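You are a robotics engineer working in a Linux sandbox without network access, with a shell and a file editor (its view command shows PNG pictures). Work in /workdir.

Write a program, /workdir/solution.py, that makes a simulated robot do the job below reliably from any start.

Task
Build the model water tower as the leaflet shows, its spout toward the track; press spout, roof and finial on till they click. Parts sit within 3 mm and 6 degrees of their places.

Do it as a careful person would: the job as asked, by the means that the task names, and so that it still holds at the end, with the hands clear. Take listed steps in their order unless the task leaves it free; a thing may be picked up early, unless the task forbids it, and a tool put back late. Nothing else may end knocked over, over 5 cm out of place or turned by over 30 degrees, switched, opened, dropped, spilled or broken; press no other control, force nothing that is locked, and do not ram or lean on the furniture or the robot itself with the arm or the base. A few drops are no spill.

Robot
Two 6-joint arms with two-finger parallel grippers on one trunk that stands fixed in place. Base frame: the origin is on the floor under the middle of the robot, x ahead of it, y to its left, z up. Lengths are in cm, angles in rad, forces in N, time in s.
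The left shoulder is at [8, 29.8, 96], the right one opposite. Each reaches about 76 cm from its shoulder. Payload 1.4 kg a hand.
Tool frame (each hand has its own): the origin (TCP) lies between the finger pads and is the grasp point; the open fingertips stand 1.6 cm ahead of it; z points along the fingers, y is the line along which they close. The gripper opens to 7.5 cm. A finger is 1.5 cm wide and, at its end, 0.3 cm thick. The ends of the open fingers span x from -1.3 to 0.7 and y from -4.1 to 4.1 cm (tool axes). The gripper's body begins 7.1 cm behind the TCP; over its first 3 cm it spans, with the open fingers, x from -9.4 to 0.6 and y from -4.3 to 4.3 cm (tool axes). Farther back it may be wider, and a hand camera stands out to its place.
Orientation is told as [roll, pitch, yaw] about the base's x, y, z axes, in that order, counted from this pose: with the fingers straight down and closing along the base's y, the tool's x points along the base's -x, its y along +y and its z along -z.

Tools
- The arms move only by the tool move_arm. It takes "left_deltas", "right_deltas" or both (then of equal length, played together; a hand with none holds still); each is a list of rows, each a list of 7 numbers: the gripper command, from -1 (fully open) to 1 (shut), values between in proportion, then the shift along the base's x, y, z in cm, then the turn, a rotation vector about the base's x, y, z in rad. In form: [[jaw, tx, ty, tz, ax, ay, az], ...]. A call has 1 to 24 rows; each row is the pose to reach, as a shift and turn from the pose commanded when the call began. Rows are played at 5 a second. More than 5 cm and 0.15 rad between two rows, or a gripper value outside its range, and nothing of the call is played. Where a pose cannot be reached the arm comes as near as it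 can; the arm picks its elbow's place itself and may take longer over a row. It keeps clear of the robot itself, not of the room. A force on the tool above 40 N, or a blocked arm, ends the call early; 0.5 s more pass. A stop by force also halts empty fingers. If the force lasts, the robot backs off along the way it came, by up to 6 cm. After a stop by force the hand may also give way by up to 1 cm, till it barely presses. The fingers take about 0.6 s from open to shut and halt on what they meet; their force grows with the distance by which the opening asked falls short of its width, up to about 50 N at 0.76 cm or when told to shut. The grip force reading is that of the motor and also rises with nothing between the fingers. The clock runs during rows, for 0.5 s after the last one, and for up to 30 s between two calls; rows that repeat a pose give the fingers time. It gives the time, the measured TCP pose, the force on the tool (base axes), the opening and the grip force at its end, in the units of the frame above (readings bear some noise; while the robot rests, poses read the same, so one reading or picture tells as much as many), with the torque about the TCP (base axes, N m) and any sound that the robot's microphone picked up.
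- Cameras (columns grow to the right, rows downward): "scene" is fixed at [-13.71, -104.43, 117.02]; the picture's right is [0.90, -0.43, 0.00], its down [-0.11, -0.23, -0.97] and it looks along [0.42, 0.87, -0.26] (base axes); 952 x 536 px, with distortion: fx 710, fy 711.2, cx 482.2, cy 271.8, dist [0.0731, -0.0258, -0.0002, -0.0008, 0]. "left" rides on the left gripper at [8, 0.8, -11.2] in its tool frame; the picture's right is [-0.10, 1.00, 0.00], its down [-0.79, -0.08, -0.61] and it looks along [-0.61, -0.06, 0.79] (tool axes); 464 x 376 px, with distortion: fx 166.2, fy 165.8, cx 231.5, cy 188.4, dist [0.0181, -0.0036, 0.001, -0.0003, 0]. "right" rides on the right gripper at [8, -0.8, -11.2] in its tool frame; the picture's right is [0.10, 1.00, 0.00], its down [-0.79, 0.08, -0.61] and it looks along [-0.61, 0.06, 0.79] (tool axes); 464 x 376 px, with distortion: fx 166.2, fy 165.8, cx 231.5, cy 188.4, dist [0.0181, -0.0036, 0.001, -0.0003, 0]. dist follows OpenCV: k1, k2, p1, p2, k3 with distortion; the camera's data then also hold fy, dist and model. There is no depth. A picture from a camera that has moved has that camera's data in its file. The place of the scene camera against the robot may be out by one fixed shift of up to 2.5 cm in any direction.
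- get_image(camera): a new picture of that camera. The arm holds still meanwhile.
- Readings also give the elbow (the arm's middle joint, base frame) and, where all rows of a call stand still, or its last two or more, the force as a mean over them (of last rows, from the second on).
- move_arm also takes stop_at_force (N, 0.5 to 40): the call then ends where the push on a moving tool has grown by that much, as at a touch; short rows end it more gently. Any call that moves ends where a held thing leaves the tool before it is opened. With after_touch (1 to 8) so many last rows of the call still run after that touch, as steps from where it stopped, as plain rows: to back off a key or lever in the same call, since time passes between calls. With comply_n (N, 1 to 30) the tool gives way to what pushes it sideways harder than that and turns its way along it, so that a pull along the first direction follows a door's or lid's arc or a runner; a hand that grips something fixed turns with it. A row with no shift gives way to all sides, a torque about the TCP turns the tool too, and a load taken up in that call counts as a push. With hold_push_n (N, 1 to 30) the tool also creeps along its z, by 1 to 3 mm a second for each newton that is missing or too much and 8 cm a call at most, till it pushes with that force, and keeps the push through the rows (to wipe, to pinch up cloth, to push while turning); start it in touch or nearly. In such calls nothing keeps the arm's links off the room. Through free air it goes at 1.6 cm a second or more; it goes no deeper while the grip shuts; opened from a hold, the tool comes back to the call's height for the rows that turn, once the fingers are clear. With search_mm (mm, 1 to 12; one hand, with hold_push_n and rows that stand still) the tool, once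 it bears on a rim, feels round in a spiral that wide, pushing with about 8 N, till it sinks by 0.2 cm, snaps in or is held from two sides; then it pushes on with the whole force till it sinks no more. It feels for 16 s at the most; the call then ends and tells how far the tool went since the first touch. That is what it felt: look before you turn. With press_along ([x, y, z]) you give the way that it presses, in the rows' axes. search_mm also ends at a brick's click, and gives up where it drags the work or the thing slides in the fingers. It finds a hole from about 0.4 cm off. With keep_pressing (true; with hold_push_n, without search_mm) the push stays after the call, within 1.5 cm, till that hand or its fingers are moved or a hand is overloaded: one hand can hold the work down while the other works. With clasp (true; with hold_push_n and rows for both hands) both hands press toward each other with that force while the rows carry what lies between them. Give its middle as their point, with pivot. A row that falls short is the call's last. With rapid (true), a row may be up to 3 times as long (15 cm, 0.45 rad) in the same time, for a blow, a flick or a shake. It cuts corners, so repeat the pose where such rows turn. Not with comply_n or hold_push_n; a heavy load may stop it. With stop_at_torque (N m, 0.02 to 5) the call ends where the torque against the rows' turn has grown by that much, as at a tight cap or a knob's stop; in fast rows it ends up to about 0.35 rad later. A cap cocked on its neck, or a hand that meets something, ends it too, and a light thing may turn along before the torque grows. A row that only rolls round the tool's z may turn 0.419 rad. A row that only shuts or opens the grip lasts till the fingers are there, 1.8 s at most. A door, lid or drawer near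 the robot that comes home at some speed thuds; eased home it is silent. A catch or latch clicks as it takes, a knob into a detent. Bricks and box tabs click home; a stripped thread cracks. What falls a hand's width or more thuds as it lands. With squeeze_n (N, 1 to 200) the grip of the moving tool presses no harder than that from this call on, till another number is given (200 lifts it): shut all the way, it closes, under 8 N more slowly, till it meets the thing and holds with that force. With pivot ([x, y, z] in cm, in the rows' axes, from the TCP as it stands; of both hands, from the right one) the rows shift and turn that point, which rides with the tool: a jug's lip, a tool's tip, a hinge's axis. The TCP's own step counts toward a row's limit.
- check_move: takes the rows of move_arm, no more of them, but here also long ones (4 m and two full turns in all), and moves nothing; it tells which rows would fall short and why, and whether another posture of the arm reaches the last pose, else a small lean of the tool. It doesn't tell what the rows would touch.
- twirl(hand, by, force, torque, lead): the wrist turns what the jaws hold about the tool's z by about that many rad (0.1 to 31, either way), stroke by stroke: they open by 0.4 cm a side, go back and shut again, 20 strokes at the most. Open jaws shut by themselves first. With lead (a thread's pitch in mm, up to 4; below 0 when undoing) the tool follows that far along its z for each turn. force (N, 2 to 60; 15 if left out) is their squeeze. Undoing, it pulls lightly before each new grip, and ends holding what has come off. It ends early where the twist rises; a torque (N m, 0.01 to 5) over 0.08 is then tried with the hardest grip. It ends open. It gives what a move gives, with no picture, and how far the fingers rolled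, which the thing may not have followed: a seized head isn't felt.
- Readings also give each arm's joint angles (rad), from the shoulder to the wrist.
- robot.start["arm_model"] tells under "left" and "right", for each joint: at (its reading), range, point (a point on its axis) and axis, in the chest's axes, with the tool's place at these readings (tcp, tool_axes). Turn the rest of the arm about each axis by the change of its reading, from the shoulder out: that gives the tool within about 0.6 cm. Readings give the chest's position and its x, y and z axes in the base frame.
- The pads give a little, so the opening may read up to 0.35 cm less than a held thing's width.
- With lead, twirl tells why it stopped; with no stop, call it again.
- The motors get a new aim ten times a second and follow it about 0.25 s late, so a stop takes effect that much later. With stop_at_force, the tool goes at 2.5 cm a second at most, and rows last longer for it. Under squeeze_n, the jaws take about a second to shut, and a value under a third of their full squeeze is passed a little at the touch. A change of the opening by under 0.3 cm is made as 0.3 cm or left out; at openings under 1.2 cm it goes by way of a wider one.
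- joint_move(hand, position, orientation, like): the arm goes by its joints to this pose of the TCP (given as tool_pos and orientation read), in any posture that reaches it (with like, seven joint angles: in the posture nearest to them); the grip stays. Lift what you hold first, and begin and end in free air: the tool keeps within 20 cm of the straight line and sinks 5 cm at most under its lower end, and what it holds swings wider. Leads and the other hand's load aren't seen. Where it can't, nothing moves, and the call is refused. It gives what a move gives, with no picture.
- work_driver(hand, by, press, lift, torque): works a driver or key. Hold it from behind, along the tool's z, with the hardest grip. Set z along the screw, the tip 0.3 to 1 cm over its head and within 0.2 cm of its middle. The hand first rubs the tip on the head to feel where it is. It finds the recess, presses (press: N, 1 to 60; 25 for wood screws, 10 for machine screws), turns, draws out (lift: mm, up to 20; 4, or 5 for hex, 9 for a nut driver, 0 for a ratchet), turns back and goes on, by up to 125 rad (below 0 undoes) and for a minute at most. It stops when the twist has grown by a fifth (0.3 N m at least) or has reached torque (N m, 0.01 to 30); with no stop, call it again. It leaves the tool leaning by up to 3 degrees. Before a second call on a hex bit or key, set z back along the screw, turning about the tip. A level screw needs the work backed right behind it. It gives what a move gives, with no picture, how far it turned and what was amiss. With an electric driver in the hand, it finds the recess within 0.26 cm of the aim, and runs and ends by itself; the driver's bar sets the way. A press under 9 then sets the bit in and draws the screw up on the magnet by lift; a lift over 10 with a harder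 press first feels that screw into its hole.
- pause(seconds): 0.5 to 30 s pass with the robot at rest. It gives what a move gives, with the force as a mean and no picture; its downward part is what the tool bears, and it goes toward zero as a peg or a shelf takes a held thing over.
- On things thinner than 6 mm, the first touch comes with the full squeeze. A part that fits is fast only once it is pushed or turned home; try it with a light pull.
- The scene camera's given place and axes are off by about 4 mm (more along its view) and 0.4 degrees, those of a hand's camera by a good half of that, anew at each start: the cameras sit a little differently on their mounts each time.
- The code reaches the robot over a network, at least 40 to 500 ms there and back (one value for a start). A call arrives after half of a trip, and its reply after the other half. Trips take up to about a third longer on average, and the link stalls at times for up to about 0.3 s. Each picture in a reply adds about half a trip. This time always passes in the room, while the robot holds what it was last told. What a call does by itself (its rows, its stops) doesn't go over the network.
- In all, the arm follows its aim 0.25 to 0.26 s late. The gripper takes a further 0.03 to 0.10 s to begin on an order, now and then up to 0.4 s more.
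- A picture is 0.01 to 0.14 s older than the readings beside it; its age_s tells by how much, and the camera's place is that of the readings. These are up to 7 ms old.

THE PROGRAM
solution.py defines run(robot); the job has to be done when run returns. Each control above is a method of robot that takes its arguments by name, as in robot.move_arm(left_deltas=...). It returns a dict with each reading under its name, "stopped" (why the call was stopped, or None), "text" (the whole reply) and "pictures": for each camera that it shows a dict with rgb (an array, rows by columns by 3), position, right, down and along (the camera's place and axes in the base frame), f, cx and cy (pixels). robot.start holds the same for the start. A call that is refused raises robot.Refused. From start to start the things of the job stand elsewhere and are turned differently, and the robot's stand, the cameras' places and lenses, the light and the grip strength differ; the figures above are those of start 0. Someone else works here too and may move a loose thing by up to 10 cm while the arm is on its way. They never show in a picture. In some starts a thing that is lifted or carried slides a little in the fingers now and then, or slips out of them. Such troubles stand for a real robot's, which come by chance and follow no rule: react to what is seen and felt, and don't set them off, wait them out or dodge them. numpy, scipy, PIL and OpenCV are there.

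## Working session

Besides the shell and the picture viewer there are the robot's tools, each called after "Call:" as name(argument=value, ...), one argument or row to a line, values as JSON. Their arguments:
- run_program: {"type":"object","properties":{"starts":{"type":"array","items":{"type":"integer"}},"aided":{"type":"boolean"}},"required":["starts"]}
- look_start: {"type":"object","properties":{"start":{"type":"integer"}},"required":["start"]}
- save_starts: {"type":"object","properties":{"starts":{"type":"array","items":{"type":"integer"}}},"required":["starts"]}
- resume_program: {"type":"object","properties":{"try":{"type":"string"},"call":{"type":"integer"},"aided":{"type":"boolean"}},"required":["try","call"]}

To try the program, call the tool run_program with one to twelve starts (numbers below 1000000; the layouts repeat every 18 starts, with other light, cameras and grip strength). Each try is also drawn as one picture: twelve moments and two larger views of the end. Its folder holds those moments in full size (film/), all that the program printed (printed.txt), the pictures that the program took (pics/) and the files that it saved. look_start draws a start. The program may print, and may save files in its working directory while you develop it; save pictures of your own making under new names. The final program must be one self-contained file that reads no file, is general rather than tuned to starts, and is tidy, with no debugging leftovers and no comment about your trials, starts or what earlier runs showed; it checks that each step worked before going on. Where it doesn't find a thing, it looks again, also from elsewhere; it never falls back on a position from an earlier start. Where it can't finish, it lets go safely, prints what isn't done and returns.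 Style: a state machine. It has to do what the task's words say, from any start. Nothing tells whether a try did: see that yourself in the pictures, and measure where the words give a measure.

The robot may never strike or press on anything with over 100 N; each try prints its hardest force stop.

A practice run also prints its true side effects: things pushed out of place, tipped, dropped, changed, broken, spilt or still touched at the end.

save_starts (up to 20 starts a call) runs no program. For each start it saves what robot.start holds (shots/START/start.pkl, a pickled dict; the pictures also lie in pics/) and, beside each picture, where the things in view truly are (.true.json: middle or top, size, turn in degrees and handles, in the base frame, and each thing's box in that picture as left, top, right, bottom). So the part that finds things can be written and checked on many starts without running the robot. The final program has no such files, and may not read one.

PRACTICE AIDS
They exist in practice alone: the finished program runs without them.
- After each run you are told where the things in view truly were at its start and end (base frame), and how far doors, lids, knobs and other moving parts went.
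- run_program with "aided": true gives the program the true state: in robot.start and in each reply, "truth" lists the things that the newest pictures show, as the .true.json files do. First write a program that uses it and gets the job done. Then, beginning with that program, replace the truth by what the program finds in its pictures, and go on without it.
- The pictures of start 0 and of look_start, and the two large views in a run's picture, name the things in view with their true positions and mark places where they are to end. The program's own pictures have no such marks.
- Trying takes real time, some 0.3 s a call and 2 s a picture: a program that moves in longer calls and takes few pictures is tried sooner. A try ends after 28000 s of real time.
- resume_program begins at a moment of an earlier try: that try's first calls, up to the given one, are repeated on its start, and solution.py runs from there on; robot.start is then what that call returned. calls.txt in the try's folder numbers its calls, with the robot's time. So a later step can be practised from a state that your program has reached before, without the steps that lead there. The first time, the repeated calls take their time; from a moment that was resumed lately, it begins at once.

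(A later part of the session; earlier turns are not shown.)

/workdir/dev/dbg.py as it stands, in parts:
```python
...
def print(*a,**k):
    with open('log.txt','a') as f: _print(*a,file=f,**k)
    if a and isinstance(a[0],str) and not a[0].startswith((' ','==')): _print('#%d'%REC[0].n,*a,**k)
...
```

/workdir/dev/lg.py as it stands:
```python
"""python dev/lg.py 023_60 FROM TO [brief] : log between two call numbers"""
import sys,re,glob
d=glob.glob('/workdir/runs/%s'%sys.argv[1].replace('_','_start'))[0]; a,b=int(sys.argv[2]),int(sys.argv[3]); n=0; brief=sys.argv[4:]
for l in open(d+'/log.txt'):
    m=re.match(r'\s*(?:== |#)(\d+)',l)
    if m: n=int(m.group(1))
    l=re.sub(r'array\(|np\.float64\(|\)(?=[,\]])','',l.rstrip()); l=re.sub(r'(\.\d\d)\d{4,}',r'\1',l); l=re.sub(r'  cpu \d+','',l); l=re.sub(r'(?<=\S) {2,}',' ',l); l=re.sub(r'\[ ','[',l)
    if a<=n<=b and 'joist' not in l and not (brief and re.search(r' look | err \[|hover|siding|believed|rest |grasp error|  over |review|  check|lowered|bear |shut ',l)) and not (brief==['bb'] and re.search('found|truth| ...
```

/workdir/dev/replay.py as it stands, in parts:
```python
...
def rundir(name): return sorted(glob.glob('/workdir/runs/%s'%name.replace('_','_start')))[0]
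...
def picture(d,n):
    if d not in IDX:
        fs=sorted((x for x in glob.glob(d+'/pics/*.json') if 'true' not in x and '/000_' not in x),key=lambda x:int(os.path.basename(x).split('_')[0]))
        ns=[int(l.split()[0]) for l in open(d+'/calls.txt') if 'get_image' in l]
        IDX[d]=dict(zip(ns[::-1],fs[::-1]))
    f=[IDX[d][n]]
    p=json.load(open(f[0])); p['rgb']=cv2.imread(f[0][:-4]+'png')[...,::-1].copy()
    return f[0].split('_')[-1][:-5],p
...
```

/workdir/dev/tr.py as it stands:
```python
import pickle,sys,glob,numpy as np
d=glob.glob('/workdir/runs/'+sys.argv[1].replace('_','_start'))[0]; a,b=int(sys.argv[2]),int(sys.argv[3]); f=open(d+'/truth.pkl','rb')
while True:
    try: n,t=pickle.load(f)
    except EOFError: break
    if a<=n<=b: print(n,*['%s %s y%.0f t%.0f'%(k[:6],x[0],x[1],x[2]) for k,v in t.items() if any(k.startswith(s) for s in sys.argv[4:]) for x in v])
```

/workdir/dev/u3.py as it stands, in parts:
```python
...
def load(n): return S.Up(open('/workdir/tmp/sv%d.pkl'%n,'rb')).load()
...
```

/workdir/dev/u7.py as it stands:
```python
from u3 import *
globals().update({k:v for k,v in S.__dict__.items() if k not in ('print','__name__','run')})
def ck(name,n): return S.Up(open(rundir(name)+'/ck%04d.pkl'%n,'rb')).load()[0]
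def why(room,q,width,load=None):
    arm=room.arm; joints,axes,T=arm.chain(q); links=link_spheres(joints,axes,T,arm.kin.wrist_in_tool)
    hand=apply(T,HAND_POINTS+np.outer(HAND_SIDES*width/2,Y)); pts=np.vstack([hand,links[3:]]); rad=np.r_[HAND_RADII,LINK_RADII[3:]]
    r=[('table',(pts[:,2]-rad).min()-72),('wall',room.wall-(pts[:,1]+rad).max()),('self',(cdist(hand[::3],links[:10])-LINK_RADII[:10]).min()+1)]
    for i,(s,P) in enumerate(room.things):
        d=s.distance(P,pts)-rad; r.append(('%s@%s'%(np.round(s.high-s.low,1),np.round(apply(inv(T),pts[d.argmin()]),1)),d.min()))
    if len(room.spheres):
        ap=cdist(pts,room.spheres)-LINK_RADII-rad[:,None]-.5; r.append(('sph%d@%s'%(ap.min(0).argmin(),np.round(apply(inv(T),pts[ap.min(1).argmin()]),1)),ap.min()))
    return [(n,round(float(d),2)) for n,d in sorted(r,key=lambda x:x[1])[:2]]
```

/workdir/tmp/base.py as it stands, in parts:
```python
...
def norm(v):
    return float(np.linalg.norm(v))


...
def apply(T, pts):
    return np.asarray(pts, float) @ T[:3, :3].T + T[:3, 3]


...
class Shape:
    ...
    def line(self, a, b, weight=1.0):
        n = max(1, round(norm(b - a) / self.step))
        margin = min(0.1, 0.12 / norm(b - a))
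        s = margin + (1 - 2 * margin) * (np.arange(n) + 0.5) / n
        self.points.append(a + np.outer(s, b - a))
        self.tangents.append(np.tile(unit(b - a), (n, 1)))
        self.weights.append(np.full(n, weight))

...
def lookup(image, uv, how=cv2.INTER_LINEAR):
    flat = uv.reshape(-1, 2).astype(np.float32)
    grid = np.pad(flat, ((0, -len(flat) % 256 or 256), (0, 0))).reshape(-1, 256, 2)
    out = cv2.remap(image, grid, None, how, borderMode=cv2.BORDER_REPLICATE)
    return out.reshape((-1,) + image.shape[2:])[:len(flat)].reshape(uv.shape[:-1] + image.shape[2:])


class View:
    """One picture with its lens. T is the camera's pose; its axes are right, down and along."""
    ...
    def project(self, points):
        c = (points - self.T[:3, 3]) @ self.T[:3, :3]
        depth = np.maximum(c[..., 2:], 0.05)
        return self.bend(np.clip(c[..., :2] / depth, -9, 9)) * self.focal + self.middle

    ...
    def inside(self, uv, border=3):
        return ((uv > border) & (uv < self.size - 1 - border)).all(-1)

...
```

View /workdir/m.png

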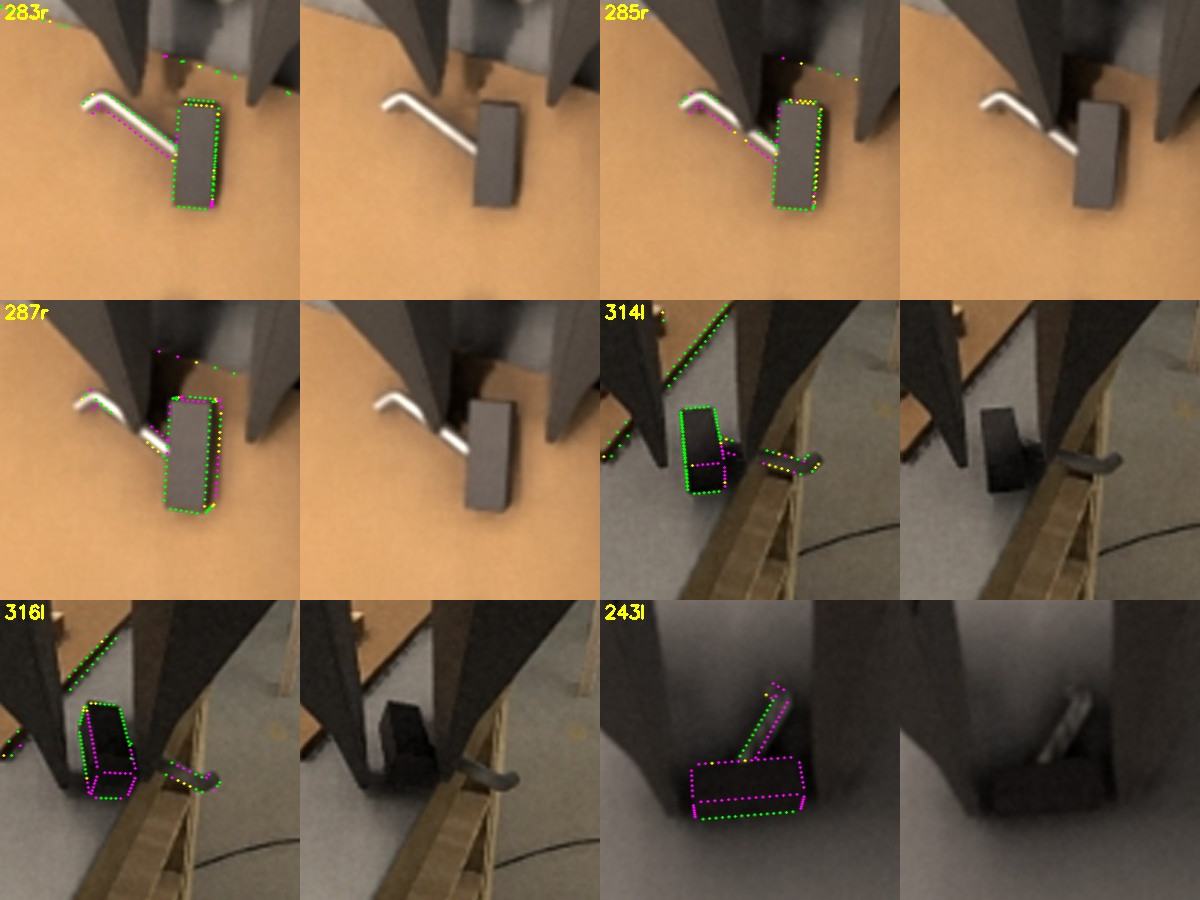

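```bash
cd /workdir && python dev/ov.py 023_55 312,314 raw 2>&1 | tail -2; cat dev/ov.py | head -30; ls shots | tr '\n' ' '
```

```text
"""python dev/ov.py RUN_startS a b [raw] | python dev/ov.py RUN n,n,n [raw]"""
import sys,glob,cv2,numpy as np
d=sorted(glob.glob('/workdir/runs/%s'%sys.argv[1].replace('_','_start')+('' if '_' in sys.argv[1] else '*')))[0]; raw='raw' in sys.argv
want=set(map(int,sys.argv[2].split(','))) if ',' in sys.argv[2] else set(range(int(sys.argv[2]),int(sys.argv[3])+1))
ims=[cv2.imread(f) for f in sorted(glob.glob(d+'/o/*.jpg')) if int(f[-8:-4]) in want]
if not raw: ims=[i[:,:i.shape[1]//2] for i in ims]
c=min(len(ims),2 if raw else 5)
while len(ims)%c: ims.append(ims[0]*0)
cv2.imwrite('/workdir/m.png',np.vstack([np.hstack(ims[i:i+c]) for i in range(0,len(ims),c)]))
0 1 10 11 12 13 14 15 16 17 18 19 2 22 3 34 36 4 5 6 7 8 9 
```

```bash
cd /workdir/dev && export OMP_NUM_THREADS=1 && python - <<'E'
from u7 import *
d=rundir('023_55')
ims=[picture(d,n)[1]['rgb'][...,::-1] for n in (306,309,312,314)]
cv2.imwrite('/workdir/m.png',cv2.resize(np.vstack([np.hstack(ims[:2]),np.hstack(ims[2:])]),None,fx=1.3,fy=1.3))
for n in (306,309,312,314): p=picture(d,n)[1]; print(np.round(p['position'],1),np.round(p['along'],2))
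E
```

```text
[ 25.6 -16.   86.1] [ 0.62  0.59 -0.52]
[25.6  1.2 84.4] [ 0.46 -0.79 -0.41]
[26.6  1.4 85.3] [ 0.32 -0.8  -0.5 ]
[27.   0.9 83.4] [ 0.32 -0.8  -0.5 ]
```

View /workdir/m.png

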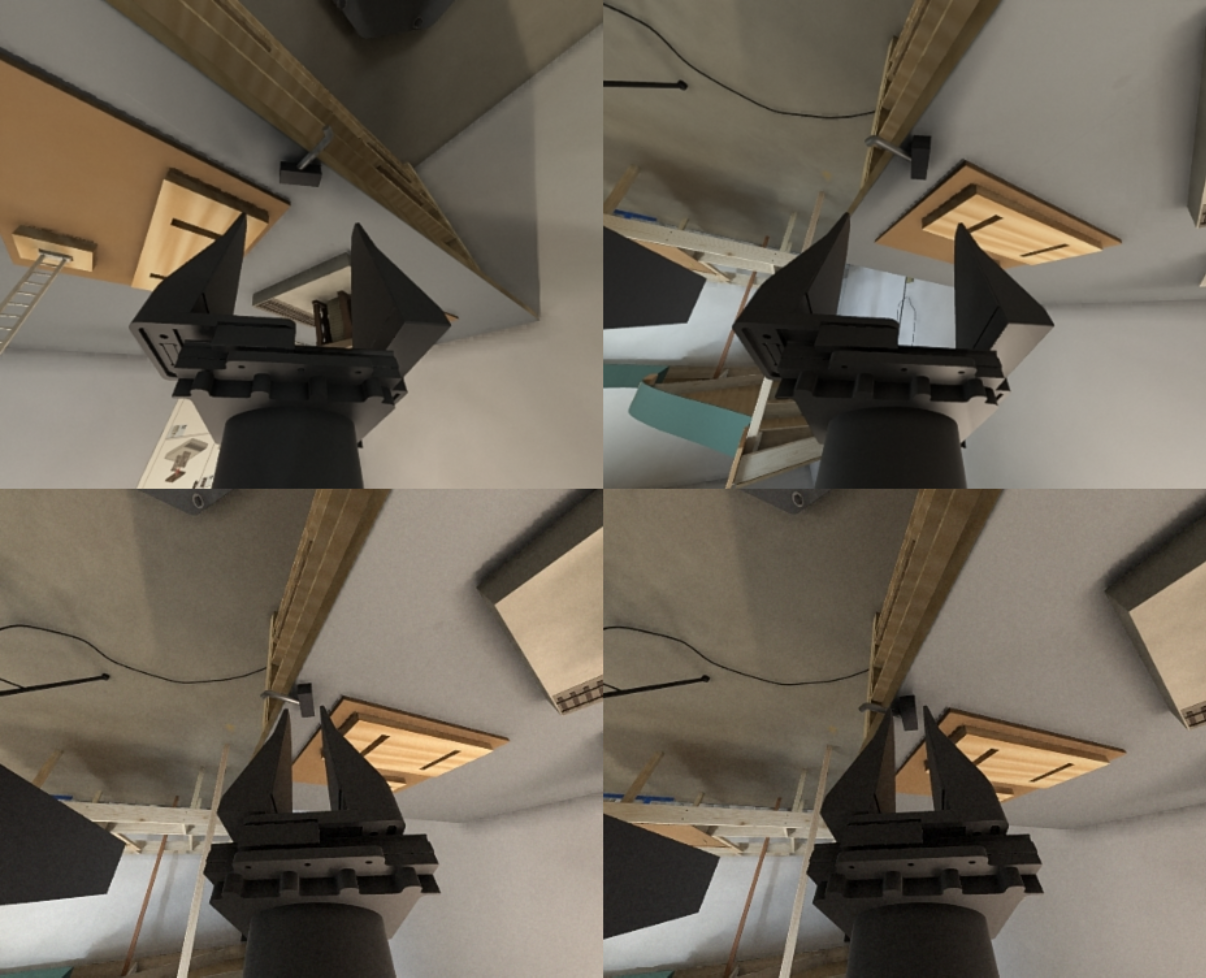

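```bash
cd /workdir/dev && export OMP_NUM_THREADS=1 && cat > v8.py <<'E'
from u7 import *
import pickle
tiles=[]
for n in range(18):
    st=pickle.load(open('/workdir/shots/%d/start.pkl'%n,'rb')); w=load(n)
    d=rundir('01[78]_%d'%n)
    g=np.mgrid[85:10:-0.3,60:-50:-0.4].transpose(1,2,0); P=np.dstack([g,np.full(g.shape[:2],72.)])
    ims=[]
    for f in sorted(glob.glob(d+'/pics/*.json')):
        if 'true' in f or 'scene' in f: continue
        p=json.load(open(f)); p['rgb']=cv2.imread(f[:-4]+'png'); v=View(p); uv=v.project(P); im=lookup(p['rgb'].astype(np.float32),uv)
        ok=v.inside(uv,0)&(uv[...,1]<170)&((P-v.T[:3,3])@v.T[:3,2]>3)&(np.linalg.norm(P-v.T[:3,3],axis=-1)<50); im[~ok]=np.nan; ims.append(im)
        if len(ims)==12: break
    im=np.nan_to_num(np.nanmedian(ims,0)).astype(np.uint8).copy()
    pts=np.vstack([apply(b.T,b.shape.vertices)[:,:2] for b in w.landmarks]); h=pts[ConvexHull(pts).vertices]
    cv2.polylines(im,[np.column_stack([(60-h[:,1])/.4,(85-h[:,0])/.3]).astype(np.int32)],True,(0,255,0),1)
    for x in (20,30): cv2.line(im,(0,int((85-x)/.3)),(15,int((85-x)/.3)),(0,0,255),1)
    cv2.putText(im,str(n),(3,15),0,.6,(0,255,255),2); tiles.append(im)
cv2.imwrite('/workdir/m.png',np.vstack([np.hstack(tiles[i:i+6]) for i in (0,6,12)]))
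E
python v8.py 2>&1 | grep -v Warn | tail -3
```

```text
  im=np.nan_to_num(np.nanmedian(ims,0)).astype(np.uint8).copy()
```

View /workdir/m.png

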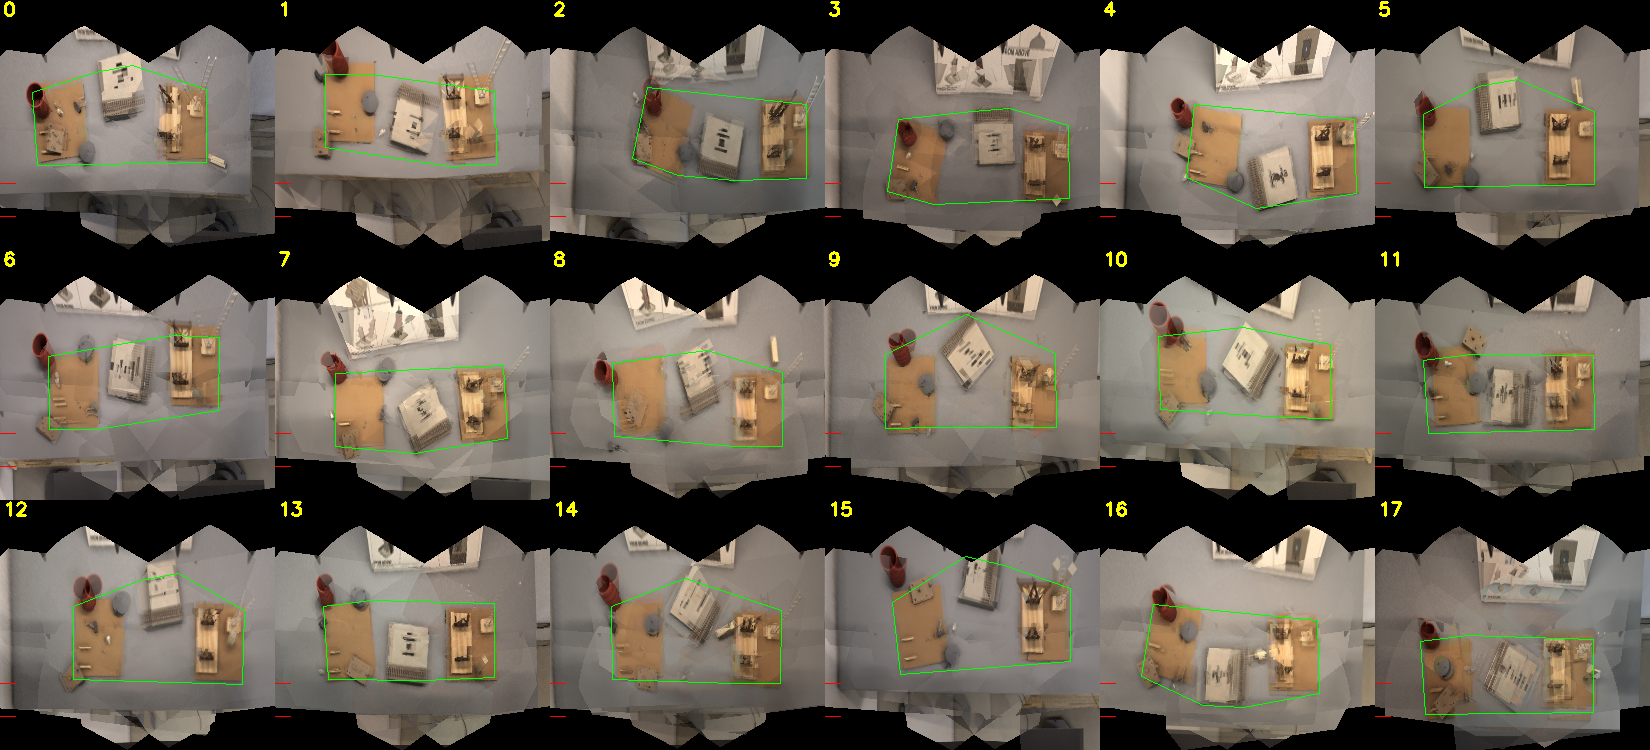

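```bash
cd /workdir && python dev/lg.py 023_64 196 262 | grep -v "review [^b]" | grep -v "rest" | cut -c1-200; echo; python dev/lg.py 023_64 606 620 | cut -c1-170;  python dev/lg.py 023_64 775 800 | cut -c1-170
```

```text
   #197 look r foo[0.79/194] tan[0.76/35] bent[0.40/40] atform[0.71/125]
   #198 look l foo[0.75/136] tan[0.69/13] atform[0.67/107]
         atform err [-0.05 -0.06 -0.08] y0 t1
   #200 look r foo[0.80/191] tan[0.78/25] bent[0.54/19] atform[0.80/124]
   #201 look l foo[0.69/137] tan[0.70/16] atform[0.71/107]
         ('bent', 1, 2.3, 11, 0.47, 0.54, 0.28, 'TAKEN') atform err [-0.03 -0.05 -0.04] y0 t0
   #203 look r foo[0.75/183] tan[0.75/24] bent[0.68/17] atform[0.79/124]
   #204 look l foo[0.72/134] tan[0.68/17] atform[0.71/107]
         ('bent', 1, 5.1, 26, 0.36, 0.68, 0.23, 'TAKEN') atform err [-0.02 -0.03 -0.06] y0 t0
  hover [0. 0. 0.] [-0.026 -0.215 1.008 -0.001 0.003 -0.007]
   #206 look r foo[0.80/192] tan[0.75/23] bent[0.58/34] atform[0.79/123]
   #207 look l foo[0.74/139] tan[0.70/15] atform[0.71/107]
         ('bent', 3, 7.9, 22, 0.42, 0.58, 0.29, 'TAKEN') atform err [0.05 0.07 -0.07] y0 t1
  hover [0. 0. 0.] [0.277 0.134 0.854 0.003 0.004 -0.001]
   #209 look r foo[0.78/186] tan[0.75/23] bent[0.61/32] atform[0.75/124]
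   #210 look l foo[0.73/140] tan[0.58/14] atform[0.72/107]
         ('bent', 1, 3.1, 27, 0.55, 0.61, 0.16, 'TAKEN') atform err [-0.05 0.05 -0.11] y0 t0
  hover [0. 0. 0.] [0.204 0.153 1.062 -0. -0.001 0. ]
   #212 look r foo[0.79/193] tan[0.76/23] bent[0.74/23] atform[0.78/124]
   #213 look l foo[0.68/141] tan[0.63/12] atform[0.71/107]
         ('bent', 1, 3.2, 19, 0.64, 0.74, 0.21, 'TAKEN') atform err [-0.01 0.01 -0.08] y0 t1
  hover [0. 0. 0.] [0.17 0.131 0.959 0. 0.001 -0.001]
   #215 look r foo[0.79/192] tre[0.65/63] bent[0.71/28] atform[0.79/124]
   #216 look l foo[0.70/138] tre[0.80/13] atform[0.73/108]
         ('bent', 1, 2.8, 28, 0.59, 0.71, 0.08, 'TAKEN') atform err [-0.02 0.03 -0.06] y0 t1
fit: the plan for the left hand is out of date
== 216 RECOVER platform
== 218 CHOOSE platform
== 218 EXAMINE platform
   #220 look l foo[0.73/102]
   #224 look r foo[0.53/255] tre[0.62/112]
   #226 look r foo[0.52/254] tre[0.61/114]
      believed 235 platform [51.26 0.402 85.669] [0.304 -0.004 -0.953] 0.79/108 0.63/103 0.66/104
      found 236 platform [51.26 0.399 85.67 ] [0.303 -0.005 -0.953] 0.79/109 0.63/103 0.66/103
      found 236 platform [51.261 0.4 85.672] [0.304 -0.005 -0.953] 0.79/107 0.64/103 0.66/104
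== 226 PLAN platform
   plan [('left', [51.7, 1.3, 87.5], [-0.03, -0.3 , -0.95], 0.86, None, ('left', [51.5, 1. , 82.5], [-0.01, -0.3 , -0.95], 0.86, 2.56] 1.66
== 226 FIT platform
   #233 look r foo[0.64/198] tre[0.66/64] bent[!0.31/36] atform[0.70/124]
   #234 look l foo[0.74/137] tre[0.59/22] atform[0.79/109]
         atform err [-0.06 -0.13 -0.1 ] y0 t0
fit: the bent is not where it was
== 234 RECOVER platform
== 234 SURVEY platform
      review bent 0.27/66! 0.00/0! 0.79/3! 0.73/4!
      review bent 0.00/0! 0.55/48 0.88/16 0.61/55
== 253 CHOOSE platform
== 253 CHECK bent
  check [0.048 0.211 -0.226 0.14 -0.176 -0.009] lean 0.00
   #256 look r foo[0.65/224] tre[0.75/35] bent[!0.21/140 s16]
         bent err [-0.58 -0.37 -0.36] y0 t0
  check [0.048 0.21 -0.225 0.14 -0.176 -0.009] lean 0.00
   #260 look r foo[0.60/187] tre[0.62/130] bent[!0.26/75]
         bent err [-0.58 -0.37 -0.36] y0 t0
  check [0.048 0.21 -0.225 0.14 -0.176 -0.009] lean 0.00

== 606 CHECK roof
   #607 look l foo[0.57/212] tre[0.70/179] atform[0.46/83] tank[0.49/61] roof[0.72/67]
   #608 look r foo[0.63/197] tre[0.64/111] atform[0.64/66] tank[0.71/32] roof[0.83/72]
         roof err [-0.03 0.02 -0.17] y-25 t0
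  check [0.027 -0.004 -0.032 -0.005 0.002 0. ] lean 0.11
== 608 CHOOSE roof
      truth [52.2 1.3 87.2] (-59.0, 0) est [52.307 1.083 87.029] 41 0
== 608 INSPECT finial
   #611 look l tan[0.85/40] foo[0.76/38]
   #614 look l tan[0.74/168] foo[0.74/101]
      believed (32, 'finial', [35.549, 15.236, 72.727], [0.512, -0.858, 0.046], '0.72/32 0.43/31')
      found 33 finial [35.371 15.221 72.795] [0.521 -0.853 0.037] 0.73/33 0.43/31
      found 32 finial [35.549 15.236 72.727] [0.512 -0.858 0.046] 0.72/32 0.43/31
      rest finial [-0.001 -0.002 -0.089 0.083 -0.05 -0. ] 7.44
== 614 PLAN finial
      truth [35.4 15.4 72.6] (-149.0, 90) est [35.544 15.244 72.665] 31 88
   plan [('left', [35.3, 15.4, 73.8], [0.06, 0.12, -0.99], 1.3, 3.0, ('left', [51.5, 2. , 89.2], [0.65, -0.75, -0.1 ], 1.3, 3.0] 5.46
== 614 TAKE finial
   #616 look l tan[0.70/113] finial[0.62/25]
         finial err [0. 0.08 0.07] y-115 t90
   #618 look l tan[0.67/103] finial[!0.31/27]
         finial err [-0. 0.08 0.07] y-115 t90
take: the finial is not where it was
== 618 RECOVER finial
== 618 SURVEY finial
      review footing 0.73/207 0.66/186 0.73/100 0.57/80
      review trestle rack 0.88/104 0.71/207 0.60/214 0.58/159
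      review tank rack 0.72/181 0.70/170 0.73/137 0.72/122
      review leaflet 0.80/91 0.79/45 0.87/30 0.89/17
      review ladder 0.35/74! 0.00/0! 0.43/13 0.42/88
      review platform 0.59/47 0.45/52 0.00/0! 0.00/0!
      review bent 0.37/29! 0.64/21 0.33/17! 0.47/10
      review bent 0.00/0! 0.76/22 0.44/4! 0.52/5!
      review tank 0.72/35 0.71/51 0.00/0! 0.00/0!
      review roof 0.53/31 0.74/47 0.00/0! 0.00/0!
      review spout 0.62/27 0.00/0! 0.69/40 0.00/0!
      review frost casing 0.00/0! 0.26/17! 0.00/0! 0.00/0!
      believed (8, 'frost casing', [52.18 , 1.099, 76.655], [0.002, 0.006, 1. ], '0.28/17! 0.52/22 0.60/9 0.29/13!')
      NOT found 8 frost casing [52.18 1.099 76.655] [0.002 0.006 1. ] 0.28/17! 0.52/22 0.60/9 0.29/13!
      NOT found -2 frost casing [25.352 -23.231 75.595] [-0.034 0.07 0.997] 0.30/42! 0.18/36! 0.75/19
      review finial 0.00/0! 0.58/19 0.00/0! 0.53/18
   #775 look r foo[0.74/143] tan[0.77/113]
   #777 look r foo[0.73/144] tan[0.77/114]
      believed 6 finial [35.555 15.177 77.778] [-0.972 0.006 -0.234] 0.61/17 0.00/0! 0.00/0!
      found 6 finial [35.555 15.177 77.778] [-0.972 0.006 -0.234] 0.61/17 0.00/0! 0.00/0!
      found 6 finial [35.574 15.174 77.823] [-0.998 -0.012 -0.059] 0.57/15 0.00/0! 0.00/0!
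== 777 PLAN finial
   plan [('left', [35.2, 15.5, 79.2], [0.06, 0.12, -0.99], 1.18, None, ('left', [52. , 2.6, 89.3], [0.19, -0.95, -0.23], 1.18, 2.88] 1.57
== 777 FIT finial
   #781 look l roof[0.68/67] finial[0.48/18]
         finial err [0.07 -0.23 0.17] y-53 t10
   #786 look r foo[0.84/151] tan[0.92/46] roof[0.79/71] finial[0.64/17]
   #787 look l roof[0.57/66] finial[0.51/20]
         ('finial', 1, 5.0, 37, 0.43, 0.57, 0, 'TAKEN') finial err [-0.1 -0.05 0.06] y-53 t8
fit: the plan for the left hand is out of date
== 787 RECOVER finial
== 787 CHOOSE finial
== 787 EXAMINE finial
   #789 look l
   #791 look r foo[0.67/188] tre[0.63/120]
   #793 look r foo[0.68/190] tre[0.67/120]
      believed 13 finial [51.725 1.399 94.904] [-0.996 0.024 -0.081] 0.47/20 0.59/15 0.65/11
      found 567 finial [49.985 14.155 90.301] [-0.468 0.176 0.866] 0.00/0! 0.00/0! 0.00/0!
      found 13 finial [51.725 1.399 94.904] [-0.996 0.024 -0.081] 0.47/20 0.59/15 0.65/11
== 793 PLAN finial
   plan [('left', [51.5, 2.4, 94.8], [0.19, -0.96, -0.21], 1.18, None, ('left', [52. , 2.1, 89.3], [0.19, -0.98, -0.08], 1.18, 2.88] 1.37
== 793 FIT finial
   #796 look r foo[0.84/149] tan[0.92/45] roof[0.77/69] finial[0.55/18]
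   #797 look l roof[0.57/66] finial[0.48/19]
         finial err [-0.12 0.01 0.04] y-53 t1
   #799 look r foo[0.84/148] tan[0.93/39] roof[0.80/62] finial[0.74/16]
   #800 look l roof[0.58/50] finial[0.53/20]
         finial err [-0.07 -0. 0.04] y-53 t1
```

```bash
cd /workdir && python dev/lg.py 023_69 342 420 bb | cut -c1-420 | head -30; python dev/lg.py 023_69 1660 1730 b | cut -c1-330 | head -40
```

```text
== 342 PLAN spout
   plan [('left', [43.2, 14.4, 76.8], [-0.06, 0.2 , -0.98], 1.05, None, ('left', [38.5, 23.1, 74.6], [0. , -0.2 , -0.98], 1.05, 2.05, ('left', [38.5, 23.6, 74.3], [-0. , -0.59, -0.81], 1.15, 2.15, ('left', [38.2, -0
== 342 SET_DOWN spout
== 360 PLAN spout
   plan [('left', [38.5, 21.6, 74.6], [-0.01, -0.01, -1. ], 3.0, 4.7, ('left', [38.5, 21.7, 74.6], [-0., 0., -1.], 3.0, 4.7, ('left', [38.5, 23.6, 74.3], [-0. , -0.59, -0.81], 1.15, 2.15, ('left', [38.2, -0.8, 75.4]
== 360 TAKE spout
== 371 PLAN spout
   plan [('left', [38.4, 21.7, 76.9], [-0. , -0.01, -1. ], 2.91, None, ('left', [38.5, 21.7, 74.6], [-0.03, 0.01, -1. ], 2.91, 4.61, ('left', [38.5, 23.6, 74.3], [-0. , -0.59, -0.81], 1.15, 2.15, ('left', [38.2, -0.
== 371 SET_DOWN spout
         ('footing', 1, 6.9, 110, 0.55, 0.63, 0.3, 'TAKEN')
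== 386 PLAN spout
   plan [('left', [38.4, 21.6, 74.6], [-0.02, -0. , -1. ], 3.0, 4.7, ('left', [38.5, 21.7, 74.6], [-0., 0., -1.], 3.0, 4.7, ('left', [38.5, 23.6, 74.3], [-0. , -0.59, -0.81], 1.15, 2.15, ('left', [38.2, -0.8, 75.4],
== 386 TAKE spout
== 396 PLAN spout
   plan [('left', [38.3, 21.7, 76.9], [-0.02, -0.01, -1. ], 2.91, None, ('left', [38.3, 21.5, 74.8], [-0.05, 0. , -1. ], 2.91, 4.61, ('left', [38.5, 23.6, 74.3], [-0. , -0.59, -0.81], 1.15, 2.15, ('left', [38.2, -0.
== 396 SET_DOWN spout
         ('footing', 1, 3.3, 27, 0.38, 0.58, 0.81, 'TAKEN')
== 411 PLAN spout
   plan [('left', [38.3, 21.6, 74.6], [-0.02, -0.01, -1. ], 3.0, 4.7, ('left', [38.5, 21.7, 74.6], [-0., 0., -1.], 3.0, 4.7, ('left', [38.5, 23.6, 74.3], [-0. , -0.59, -0.81], 1.15, 2.15, ('left', [38.2, -0.8, 75.4]
== 411 TAKE spout
== 1660 CHOOSE finial
      truth [60.1 -0.3 89.5] (161.0, 0) est [59.37 -0.181 89.626] 110 1
== 1660 REGRIP finial
   plan [('right', [58.7, -0.6, 90.1], [0.55, 0.39, -0.74], 1.3, 3.0)]
== 1671 PRESS finial
   #1677 TEXT heard: snap
   #1678 TEXT heard: pop
   #1678 TRUE MOVE platform [60.2 -0.7 81. ] [60.4 -0.2 81.1] -10.0 1
   #1678 TRUE MOVE tank [60.3 0.1 83.5] [60.6 0.6 83.5] -84.0 1
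   #1678 TRUE MOVE spout [59.4 -5.3 82.6] [59.6 -4.8 82.7] -10.0 1
   #1678 TRUE MOVE roof [60.3 0.1 87.1] [60.7 0.7 87.2] -65.0 1
== 1679 RELEASE finial
   #1680 TRUE MOVE platform [60.4 -0.1 81.1] [60.1 -0.8 81.1] -10.0 1
   #1680 TRUE MOVE tank [60.7 0.7 83.5] [60.1 0. 83.5] -84.0 1
   #1680 TRUE MOVE spout [59.6 -4.7 82.7] [59.2 -5.4 82.7] -10.0 1
   #1680 TRUE MOVE roof [60.8 0.7 87.2] [60.1 0. 87.2] -65.0 1
  lean 0.28
  lean 0.19
  lean 0.07
== 1691 CHECK finial
== 1694 CHOOSE finial
      truth [60.1 -0.3 89.5] (164.0, 0) est [59.385 -0.186 89.666] 111 2
== 1694 INSPECT ladder
== 1700 PLAN ladder
      truth [52.5 -33.5 79.2] (-90.0, 0) est [51.873 -33.43 79.223] -90 0
   plan [('right', [51.9, -32. , 78.7], [0. , -0.67, -0.74], 0.3, 2.0, ('right', [38.6, -0.4, 74.3], [0.65, -0.38, -0.66], 0.3, 2.0, ('right', [35.5, 1.4, 74.7], [0.01, -0.01, -1. ], 0.3, 2.0, ('right', [58.2, 3.7, 
== 1700 TAKE ladder
== 1716 EXAMINE ladder
== 1718 RECOVER ladder
== 1718 CHOOSE ladder
== 1718 EXAMINE ladder
== 1720 RECOVER ladder
== 1720 CHOOSE ladder
== 1720 EXAMINE ladder
== 1722 RECOVER ladder
== 1722 CHOOSE ladder
== 1722 EXAMINE ladder
== 1724 RECOVER ladder
== 1724 CHOOSE ladder
== 1724 EXAMINE ladder
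```

```bash
cd /workdir && python dev/lg.py 023_60 0 30 | grep -i "ladder" | cut -c1-200;  python dev/lg.py 023_60 590 700 b | cut -c1-200 | head -50; cat src/c_view.py | sed -n 60,253p
```

```text
      review ladder 0.30/67! 0.33/125! 0.00/0! 0.28/98!
      believed (-8, 'ladder', [52.738, -24.207, 79.226], [-0.002, 0.003, 1. ], '0.27/64! 0.33/128! 0.54/81 0.27/96!')
      NOT found -8 ladder [52.738 -24.207 79.226] [-0.002 0.003 1. ] 0.27/64! 0.33/128! 0.54/81 0.27/96!
      NOT found -10 ladder [20.793 -26.213 78.206] [0.034 -0.175 0.984] 0.25/31! 0.33/32! 0.12/15!
      review ladder 0.30/96! 0.27/96! 0.26/14! 0.26/63!
      believed (-24, 'ladder', [52.583, -24.192, 79.182], [-0. , -0.003, 1. ], '0.31/97! 0.27/96! 0.42/51 0.22/60!')
      NOT found 11 ladder [66.472 -4.075 78.692] [0.468 -0.067 0.881] 0.47/27 0.49/10 0.48/24
      NOT found 5 ladder [66.718 -4.17 78.332] [0.236 -0.151 0.96 ] 0.74/22 0.25/13! 0.39/28!
     home sunk 0.48 [-0.4 0.4 2.1]
== 593 RELEASE finial
  lean -0.02
== 599 CHECK finial
== 601 CHOOSE finial
      truth [47.7 10.4 89.5] (-167.0, 0) est [47.365 9.947 89.54 ] 140 0
== 601 REGRIP finial
   plan [('left', [47.1, 10.1, 90.3], [0.18, -0.09, -0.98], 1.3, 3.0)]
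regrip: the left arm fell short
== 604 RECOVER finial
== 604 CHOOSE finial
      truth [47.7 10.4 89.5] (-167.0, 0) est [47.365 9.947 89.54 ] 140 0
== 604 CHECK roof
== 606 CHOOSE roof
      truth [47.7 10.4 87.2] (104.0, 0) est [47.364 9.883 87.027] -56 0
== 606 CHECK finial
== 608 CHOOSE finial
      truth [47.7 10.4 89.5] (-167.0, 0) est [47.365 9.898 89.518] 140 0
== 608 REGRIP finial
   plan [('left', [47.1, 9.9, 90.3], [0.2 , 0.02, -0.98], 1.3, 3.0)]
regrip: the left arm fell short
== 610 RECOVER finial
== 610 CHOOSE finial
      truth [47.7 10.4 89.5] (-167.0, 0) est [47.365 9.898 89.518] 140 0
== 610 CHECK roof
== 612 CHOOSE roof
      truth [47.7 10.4 87.2] (104.0, 0) est [47.3 9.996 87.016] -56 2
== 612 CHECK finial
== 614 CHOOSE finial
      truth [47.7 10.4 89.5] (-167.0, 0) est [47.331 9.955 89.516] 140 1
== 614 REGRIP finial
   plan [('left', [47.2, 10.3, 90.3], [0.09, -0.28, -0.96], 1.3, 3.0)]
== 626 PRESS finial
   #630 TEXT heard: snap
== 631 RELEASE finial
  lean -0.05
== 637 CHECK finial
== 639 CHOOSE finial
      truth [47.7 10.3 89.4] (-167.0, 0) est [47.315 9.913 89.401] 140 0
choose: the ladder is not where it was
== 639 RECOVER ladder
== 639 SURVEY ladder
      found 10 frost casing [20.032 38.003 73.639] [-0.015 -0.998 -0.069] 0.59/29 0.00/0!
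      found 9 frost casing [19.99 37.053 73.205] [0.02 0.997 0.078] 0.53/30 0.00/0!
      NOT found -13 ladder [21.882 16.62 78.122] [0.168 -0.006 0.986] 0.17/41! 0.44/71 0.20/82!
      NOT found -14 ladder [21.776 -0.873 78.622] [0.181 -0.118 0.976] 0.26/34! 0.38/82! 0.24/39!
== 658 CHOOSE ladder
== 658 INSPECT frost casing
      NOT found 3 frost casing [19.156 44.126 73.193] [0.026 0.994 -0.107] 0.41/86 0.03/57!
      NOT found 2 frost casing [19.153 44.261 73.163] [-0.031 -0.992 0.119] 0.41/86 0.03/57!

    def pixel_rates(self, points, normals):
        """How many pixels each point's picture moves along its 2-D normal for a shift of 1 cm."""
        uv = self.project(points)
        return np.stack([((self.project(points + 0.01 * a) - uv) * normals).sum(-1) for a in (X, Y, Z)], -1) / 0.01


def cast_scene(scene, eye, rays):
    """The first hit of each ray among (shape, pose) pairs, the table or the walls."""
    down = rays[:, 2] < -0.25
    depth = np.where(down, (TABLE_Z - 0.6 - eye[2]) / np.minimum(rays[:, 2], -0.25), 500.0)
    colour = np.where(down[:, None], TABLE_GREY, np.nan)
    normal = np.tile(Z, (len(rays), 1))
    for shape, T in scene:
        d, c, n = shape.cast(T, eye, rays)
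        first = d < depth
        depth[first], colour[first], normal[first] = d[first], c[first], n[first]
    return depth, colour, normal


def shaded(colour, normal):
    return colour * (0.5 + 0.5 * np.maximum(normal[:, 2:], -0.3))


class Edges:
    """The edges of a shape that a view should show, with the step in colour expected across each.
    Their weights are low for creases that hardly show, and are shared among edges that crowd in the picture."""

    def __init__(self, view, shape, T, scene=(), blockers=()):
        eye = view.T[:3, 3]
        local, tangents, weights = shape.outline(apply(inv(T), eye))
        points = apply(T, local)
        uv = view.project(points)
        along = (view.project(points + 0.02 * tangents @ T[:3, :3].T) - uv) / 0.02
        reach = np.linalg.norm(points - eye, axis=1)
        keep = view.inside(uv) & (np.linalg.norm(along, axis=1) > 0.2 * view.focal[0] / reach)
        keep &= (reach > 2.5) & (weights > 0)
        rays, slack = unit(points - eye), 0.06 + 0.004 * reach
        keep[keep] = shape.cast(T, eye, rays[keep])[0] > (reach - slack)[keep]
        for other, place in scene:
            keep[keep] = other.cast(place, eye, rays[keep])[0] > (reach - slack - 0.1)[keep]
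        for other, place, grow in blockers:
            keep[keep] = other.cast(place, eye, rays[keep], grow)[0] > (reach - slack - 1.6 * grow)[keep]
        normals = unit(along[keep] @ [[0, 1], [-1, 0]])
        everything = [(shape, T)] + list(scene) + [b[:2] for b in blockers]
        sides = np.vstack([uv[keep] + 0.7 * normals, uv[keep] - 0.7 * normals])
        depth, colour, facing = cast_scene(everything, eye, view.rays(sides))
        n = len(normals)
        lit = shaded(colour, facing)
        step, level = lit[:n] - lit[n:], (lit[:n] + lit[n:]).mean(1) / 2
        same = (colour[:n] == colour[n:]).all(1)
        crease = (facing[:n] * facing[n:]).sum(1) < 0.8
        real = ~same | crease | (np.abs(depth[:n] - depth[n:]) > 1.0)
        strength = np.nan_to_num(np.linalg.norm(step, axis=1) / (1.73 * level), nan=0.2)
        self.sure = (np.clip((strength - 0.2) / 0.25, 0, 1) * np.where(same, 0.8, 1.0))[real]
        self.bold = np.minimum(0.2 + 2 * strength, 1)[real]
        self.step = unit(np.nan_to_num(step))[real]
        hue = np.nan_to_num(unit(colour[:n]) - unit(colour[n:]))[real]
        self.hue = unit(hue) * np.clip(np.linalg.norm(hue, axis=1, keepdims=True) / 0.12 - 0.3, 0, 1)
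        self.view, self.local, self.uv, self.normals = view, local[keep][real], uv[keep][real], normals[real]
        faint = np.clip((level / 120) ** 2, 0.15, 1) * (0.15 + 1.2 * np.minimum(strength, 0.3))
        weights = (weights[keep] * np.where(same, faint, 1.0))[real]
        self.weights = weights ** 2 / (np.exp(-0.5 * cdist(self.uv, self.uv, "sqeuclidean")) @ weights)

    def rates(self, T, about):
        """How many pixels each edge moves along its normal for a nudge of the pose T about a point."""
        points = apply(T, self.local)
        rates = self.view.pixel_rates(points, self.normals)
        return np.hstack([rates, np.cross(points - about, rates)])

    def bias(self, T, about, warp=0.0):
        """The covariance of such a nudge that remains however many edges are found: they are found with a bias,
        which tells most in depth. warp is an angle by which the view as a whole may be off."""
        points = apply(T, self.local)
        middle, size = points.mean(0), 2 * math.sqrt(self.uv.var(0).sum()) + 0.1
        ray = middle - self.view.T[:3, 3]
        cov = spread(0.09 * norm(ray) / self.view.focal[0], 0.25 / size) + spread(warp * norm(ray), warp)
        cov[:3, :3] += np.outer(ray, ray) * (0.3 / size) ** 2
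        return carry(about - middle) @ cov @ carry(about - middle).T

    def promise(self, T, about):
        """The information on such a nudge that the edges are likely to give."""
        if len(self.uv) < 8:
            return np.zeros((6, 6))
        rates = self.rates(T, about)
        info = (rates.T * self.weights * self.bold) @ rates * 3
        return np.linalg.solve(np.eye(6) + info @ self.bias(T, about), info)

    def response(self, uv):
        """How much the picture looks like each edge at the pixels uv (edge by candidate by 2), in grey levels."""
        view, n = self.view, self.normals[:, None]
        du, dv = lookup(view.du, uv, cv2.INTER_CUBIC), lookup(view.dv, uv, cv2.INTER_CUBIC)
        across = du * n[..., :1] + dv * n[..., 1:]
        askew = np.linalg.norm(dv * n[..., :1] - du * n[..., 1:], axis=-1)
        size = np.linalg.norm(across, axis=-1)
        signed = (across * self.step[:, None]).sum(-1)
        tone = unit(lookup(view.smooth, uv))
        tint = ((across - tone * (across * tone).sum(-1, keepdims=True)) * self.hue[:, None]).sum(-1)
        sure = self.sure[:, None]
        value = sure * np.maximum(signed, 0.15 * size) + (1 - sure) * size + 1.5 * tint
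        return np.maximum(value, 0) * size ** 2 / (size ** 2 + 2 * askew ** 2 + 1e-6) / 1.73

    def peaks(self, T, span):
        """The response's summits along each edge's normal, at half pixels within the span:
        their offsets (to a fraction of a pixel) and how clear each is (0 to 1)."""
        offsets = np.arange(-span - 0.5, span + 0.6, 0.5)
        where = self.view.project(apply(T, self.local))[:, None] + offsets[:, None] * self.normals[:, None]
        response = self.response(where) * self.view.inside(where, 1)
        left, mid, right = response[:, :-2], response[:, 1:-1], response[:, 2:]
        top = (mid >= left) & (mid > right)
        fine = offsets[1:-1] + 0.25 * (left - right) / np.minimum(left + right - 2 * mid, -1e-6) * top
        clear = mid ** 2 / (mid ** 2 + (3.0 * self.view.grain + 1.0) ** 2)
        return fine, top * clear * (mid / (response.max(1, keepdims=True) + 1e-6)) ** 0.25


def search_pose(outlines, T, cov, rng, tries=1500):
    """The pose within the spread cov at which the edges of these views agree best with their pictures,
    found by sampling and narrowing."""
    root = np.linalg.cholesky(cov + 1e-12 * np.eye(6))
    rates = np.vstack([edges.rates(T, T[:3, 3]) for edges in outlines]) @ root
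    blur = float(np.percentile(np.linalg.norm(rates, axis=1), 80)) if len(rates) > 7 else 0
    if blur < 0.7:
        return T
    span = min(30, math.ceil(3 * blur + 2))
    clear = np.vstack([edges.peaks(T, span)[1] for edges in outlines]).astype(np.float32)
    weights = np.concatenate([edges.weights for edges in outlines])
    pick = np.argsort(-weights * rng.uniform(0.3, 1, len(weights)))[:250]
    clear, rates, weights = clear[pick], rates[pick], weights[pick] / weights[pick].sum()
    rows, best = np.arange(len(pick))[:, None], rng.normal(size=(tries, 6)) * 1.2
    best[0] = 0
    width = max(0.7, blur / 4)
    while True:
        reach = int(4 * width) + 1
        kernel = np.exp(-0.5 * (np.arange(-reach, reach + 1) / (2 * width)) ** 2)
        padded = np.pad(clear, ((0, 0), (reach, reach)))
        table = np.max([k * padded[:, i:i + clear.shape[1]] for i, k in enumerate(kernel)], axis=0)
        table = np.pad(table - table.mean(1, keepdims=True), ((0, 0), (1, 1)))
        step = np.linalg.cholesky(np.linalg.inv(np.eye(6) * 2 + (rates.T * weights) @ rates * 3 / width ** 2))
        for _ in range(3):
            index = np.clip(np.rint((rates @ best.T + span) * 2).astype(int) + 1, 0, table.shape[1] - 1)
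            score = weights @ table[rows, index] - 0.004 * (best ** 2).sum(1)
            elite = best[np.argsort(-score)[:tries // 12]]
            best = np.vstack([elite] + [elite + rng.normal(size=elite.shape) @ step.T for _ in range(7)])
        if width <= 0.7:
            return nudged(T, root @ best[0])
        width = max(0.7, width / 1.8)


class Fit:
    """A shape's pose fitted to one view, given the pose prior with the spread cov.
    A hint is a pose and a spread about it, to which the search is confined.

    info and pull give the picture's own evidence about a nudge d of T: 0.5 d' info d - pull' d is its cost.
    count is the weight of the edges in sight, match the share of it that was found,
    surprise the squared distance of T from the prior in standard deviations.
    """

    def __init__(self, view, shape, prior, cov, scene, blockers, rng, hint=None):
        self.T, self.match, self.count, self.surprise = hint[0] if hint else prior, 0.0, 0.0, 0.0
        edges = Edges(view, shape, self.T, scene, blockers)
        hold = np.linalg.inv(cov + 1e-12 * np.eye(6))
        self.T = search_pose([edges], self.T, np.linalg.inv(hold + np.linalg.inv(hint[1])) if hint else cov, rng)
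        for widths in ((1.5, 1.0), (0.8, 0.6, 0.5, 0.5)):
            if len(edges.uv) and np.abs(view.project(apply(self.T, edges.local)) - edges.uv).max() > 0.7:
                edges = Edges(view, shape, self.T, scene, blockers)
            if len(edges.uv) < 8:
                return
            (fine, clear), rates = edges.peaks(self.T, 3.5), edges.rates(self.T, self.T[:3, 3])
            rows, d, away = np.arange(len(fine)), np.zeros(6), gap(prior, self.T)
            for width in np.repeat(widths, 2):
                trust = clear / (1 + ((fine - (rates @ d)[:, None]) / width) ** 2 / 2) ** 2
                chosen = trust.argmax(1)
                found, w = fine[rows, chosen], trust[rows, chosen] * edges.weights / 0.4 ** 2
                self.info = (rates.T * w) @ rates
                d = np.linalg.solve(self.info + hold, rates.T @ (w * found) - hold @ away)
            self.T, self.pull = nudged(self.T, d), rates.T @ (w * (found - rates @ d))
        self.edges, self.trust = edges, trust[rows, chosen]
        self.count = float(edges.weights.sum())
        self.match = float(edges.weights @ self.trust) / self.count
        self.surprise = float(gap(prior, self.T) @ hold @ gap(prior, self.T))

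    @property
    def good(self):
        return self.count > 6 and self.match > 0.4 and self.surprise < 40

    @property
    def worth(self):
        """How much the picture speaks for the fit, beyond what edges are met by chance."""
        return self.count * (self.match - 0.3) - 0.25 * self.surprise


def overall(fits):
    """The share of the edges in sight that all these fits found."""
    return sum(fit.count * fit.match for fit in fits) / (sum(fit.count for fit in fits) + 1e-6)
```

```bash
cd /workdir && python dev/lg.py 023_69 1668 1694 | cut -c1-170; grep -h "heard" runs/02[0-3]_start*/log.txt | sed 's/.*heard/heard/' | sort | uniq -c; grep -l "pop" runs/02[0-3]_start*/log.txt; cd dev; python tr.py 023_69 1671 1682 finial
```

```text
   #1669 look r foo[0.74/88] tan[0.87/65] finial[0.64/19]
         finial err [0.06 -0.02 0.01] y171 t0
  grasp error [-0.04 -0.07 -0.058 -0.004 0.002 0. ]
  shut 1.2 1.3 [-1. 0.3 1. ]
== 1671 PRESS finial
     bear right 4.0 [-1. -1.8 2.2] [-0.06 -0.11 -0.15 -0.002 0.001 -0.001]
     bear right 8.0 [-0.9 -0.3 8.3] [-0.07 -0.04 -0.31 -0.003 0.004 0.002]
     bear right 12.0 [1.3 1.3 11.8] [-0.06 -0.12 -0.54 -0.002 0.007 0.003]
     bear right 16.0 [-2.8 -2.9 15.4] [-0.19 0. -0.77 -0.002 0.01 0. ]
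     bear right 20.0 [-4. -1.2 20. ] [-0.22 -0.04 -1.17 -0.002 0.016 0.001]
   #1677 TEXT heard: snap
     bear right 24.0 [-2.5 -1.8 23. ] [-0.32 0.04 -1.73 -0.004 0.022 0.003]
   #1678 TEXT heard: pop
   #1678 TRUE MOVE platform [60.2 -0.7 81. ] [60.4 -0.2 81.1] -10.0 1
   #1678 TRUE MOVE tank [60.3 0.1 83.5] [60.6 0.6 83.5] -84.0 1
   #1678 TRUE MOVE spout [59.4 -5.3 82.6] [59.6 -4.8 82.7] -10.0 1
   #1678 TRUE MOVE roof [60.3 0.1 87.1] [60.7 0.7 87.2] -65.0 1
== 1679 RELEASE finial
   #1680 TRUE MOVE platform [60.4 -0.1 81.1] [60.1 -0.8 81.1] -10.0 1
   #1680 TRUE MOVE tank [60.7 0.7 83.5] [60.1 0. 83.5] -84.0 1
   #1680 TRUE MOVE spout [59.6 -4.7 82.7] [59.2 -5.4 82.7] -10.0 1
   #1680 TRUE MOVE roof [60.8 0.7 87.2] [60.1 0. 87.2] -65.0 1
   #1681 look l foo[0.63/82] tan[0.69/128] atform[0.43/32] roof[0.76/25]
   #1682 look r foo[0.76/80] tan[0.89/65] atform[0.73/91] roof[0.82/64]
         roof err [0.16 -0.13 -0.12] y-55 t1
  lean 0.28
   #1684 look l foo[0.63/86] tan[0.69/128] atform[0.47/29] roof[0.76/25]
   #1685 look r foo[0.73/87] tan[0.88/65] atform[0.70/91] roof[0.78/64]
         roof err [0.04 -0.01 -0.12] y-55 t0
  lean 0.19
   #1687 look l foo[0.63/87] tan[0.68/128] atform[0.48/29] roof[0.74/26]
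   #1688 look r foo[0.71/87] tan[0.88/64] atform[0.73/90] roof[0.81/64]
         roof err [0.03 -0.03 -0.13] y-55 t0
  lean 0.07
== 1691 CHECK finial
   #1692 look r foo[0.76/119] atform[0.69/84] roof[0.85/59] finial[0.63/15]
         finial err [0.12 -0.05 0.06] y174 t0
  check [0.035 -0.005 0.02 0.021 -0.031 0. ] lean 0.09
   #1694 look r foo[0.96/49] atform[0.77/48] roof[0.63/69] finial[0.59/34]
         finial err [0.15 -0.04 0.06] y174 t0
  check [0.072 0.039 0.023 0.043 -0.037 0. ] lean 0.08
== 1694 CHOOSE finial
      truth [60.1 -0.3 89.5] (164.0, 0) est [59.385 -0.186 89.666] 111 2
== 1694 INSPECT ladder
      1 heard to click
      1 heard)
      1 heard: pop
     33 heard: snap
runs/023_start69/log.txt
1671 finial [60.1 -0.3 89.5] y161 t0
1672 finial [60.1 -0.3 89.5] y161 t0
1673 finial [60.1 -0.3 89.5] y161 t1
1674 finial [60.1 -0.2 89.4] y161 t1
1675 finial [60.2 -0.1 89.4] y161 t1
1676 finial [60.3  0.  89.4] y161 t1
1677 finial [60.3  0.1 89.4] y161 t2
1678 finial [60.7  0.7 89.5] y162 t3
1679 finial [60.8  0.7 89.5] y162 t4
1680 finial [60.1  0.  89.5] y161 t0
1681 finial [60.1  0.  89.5] y161 t0
1682 finial [60.1  0.  89.5] y161 t0
```

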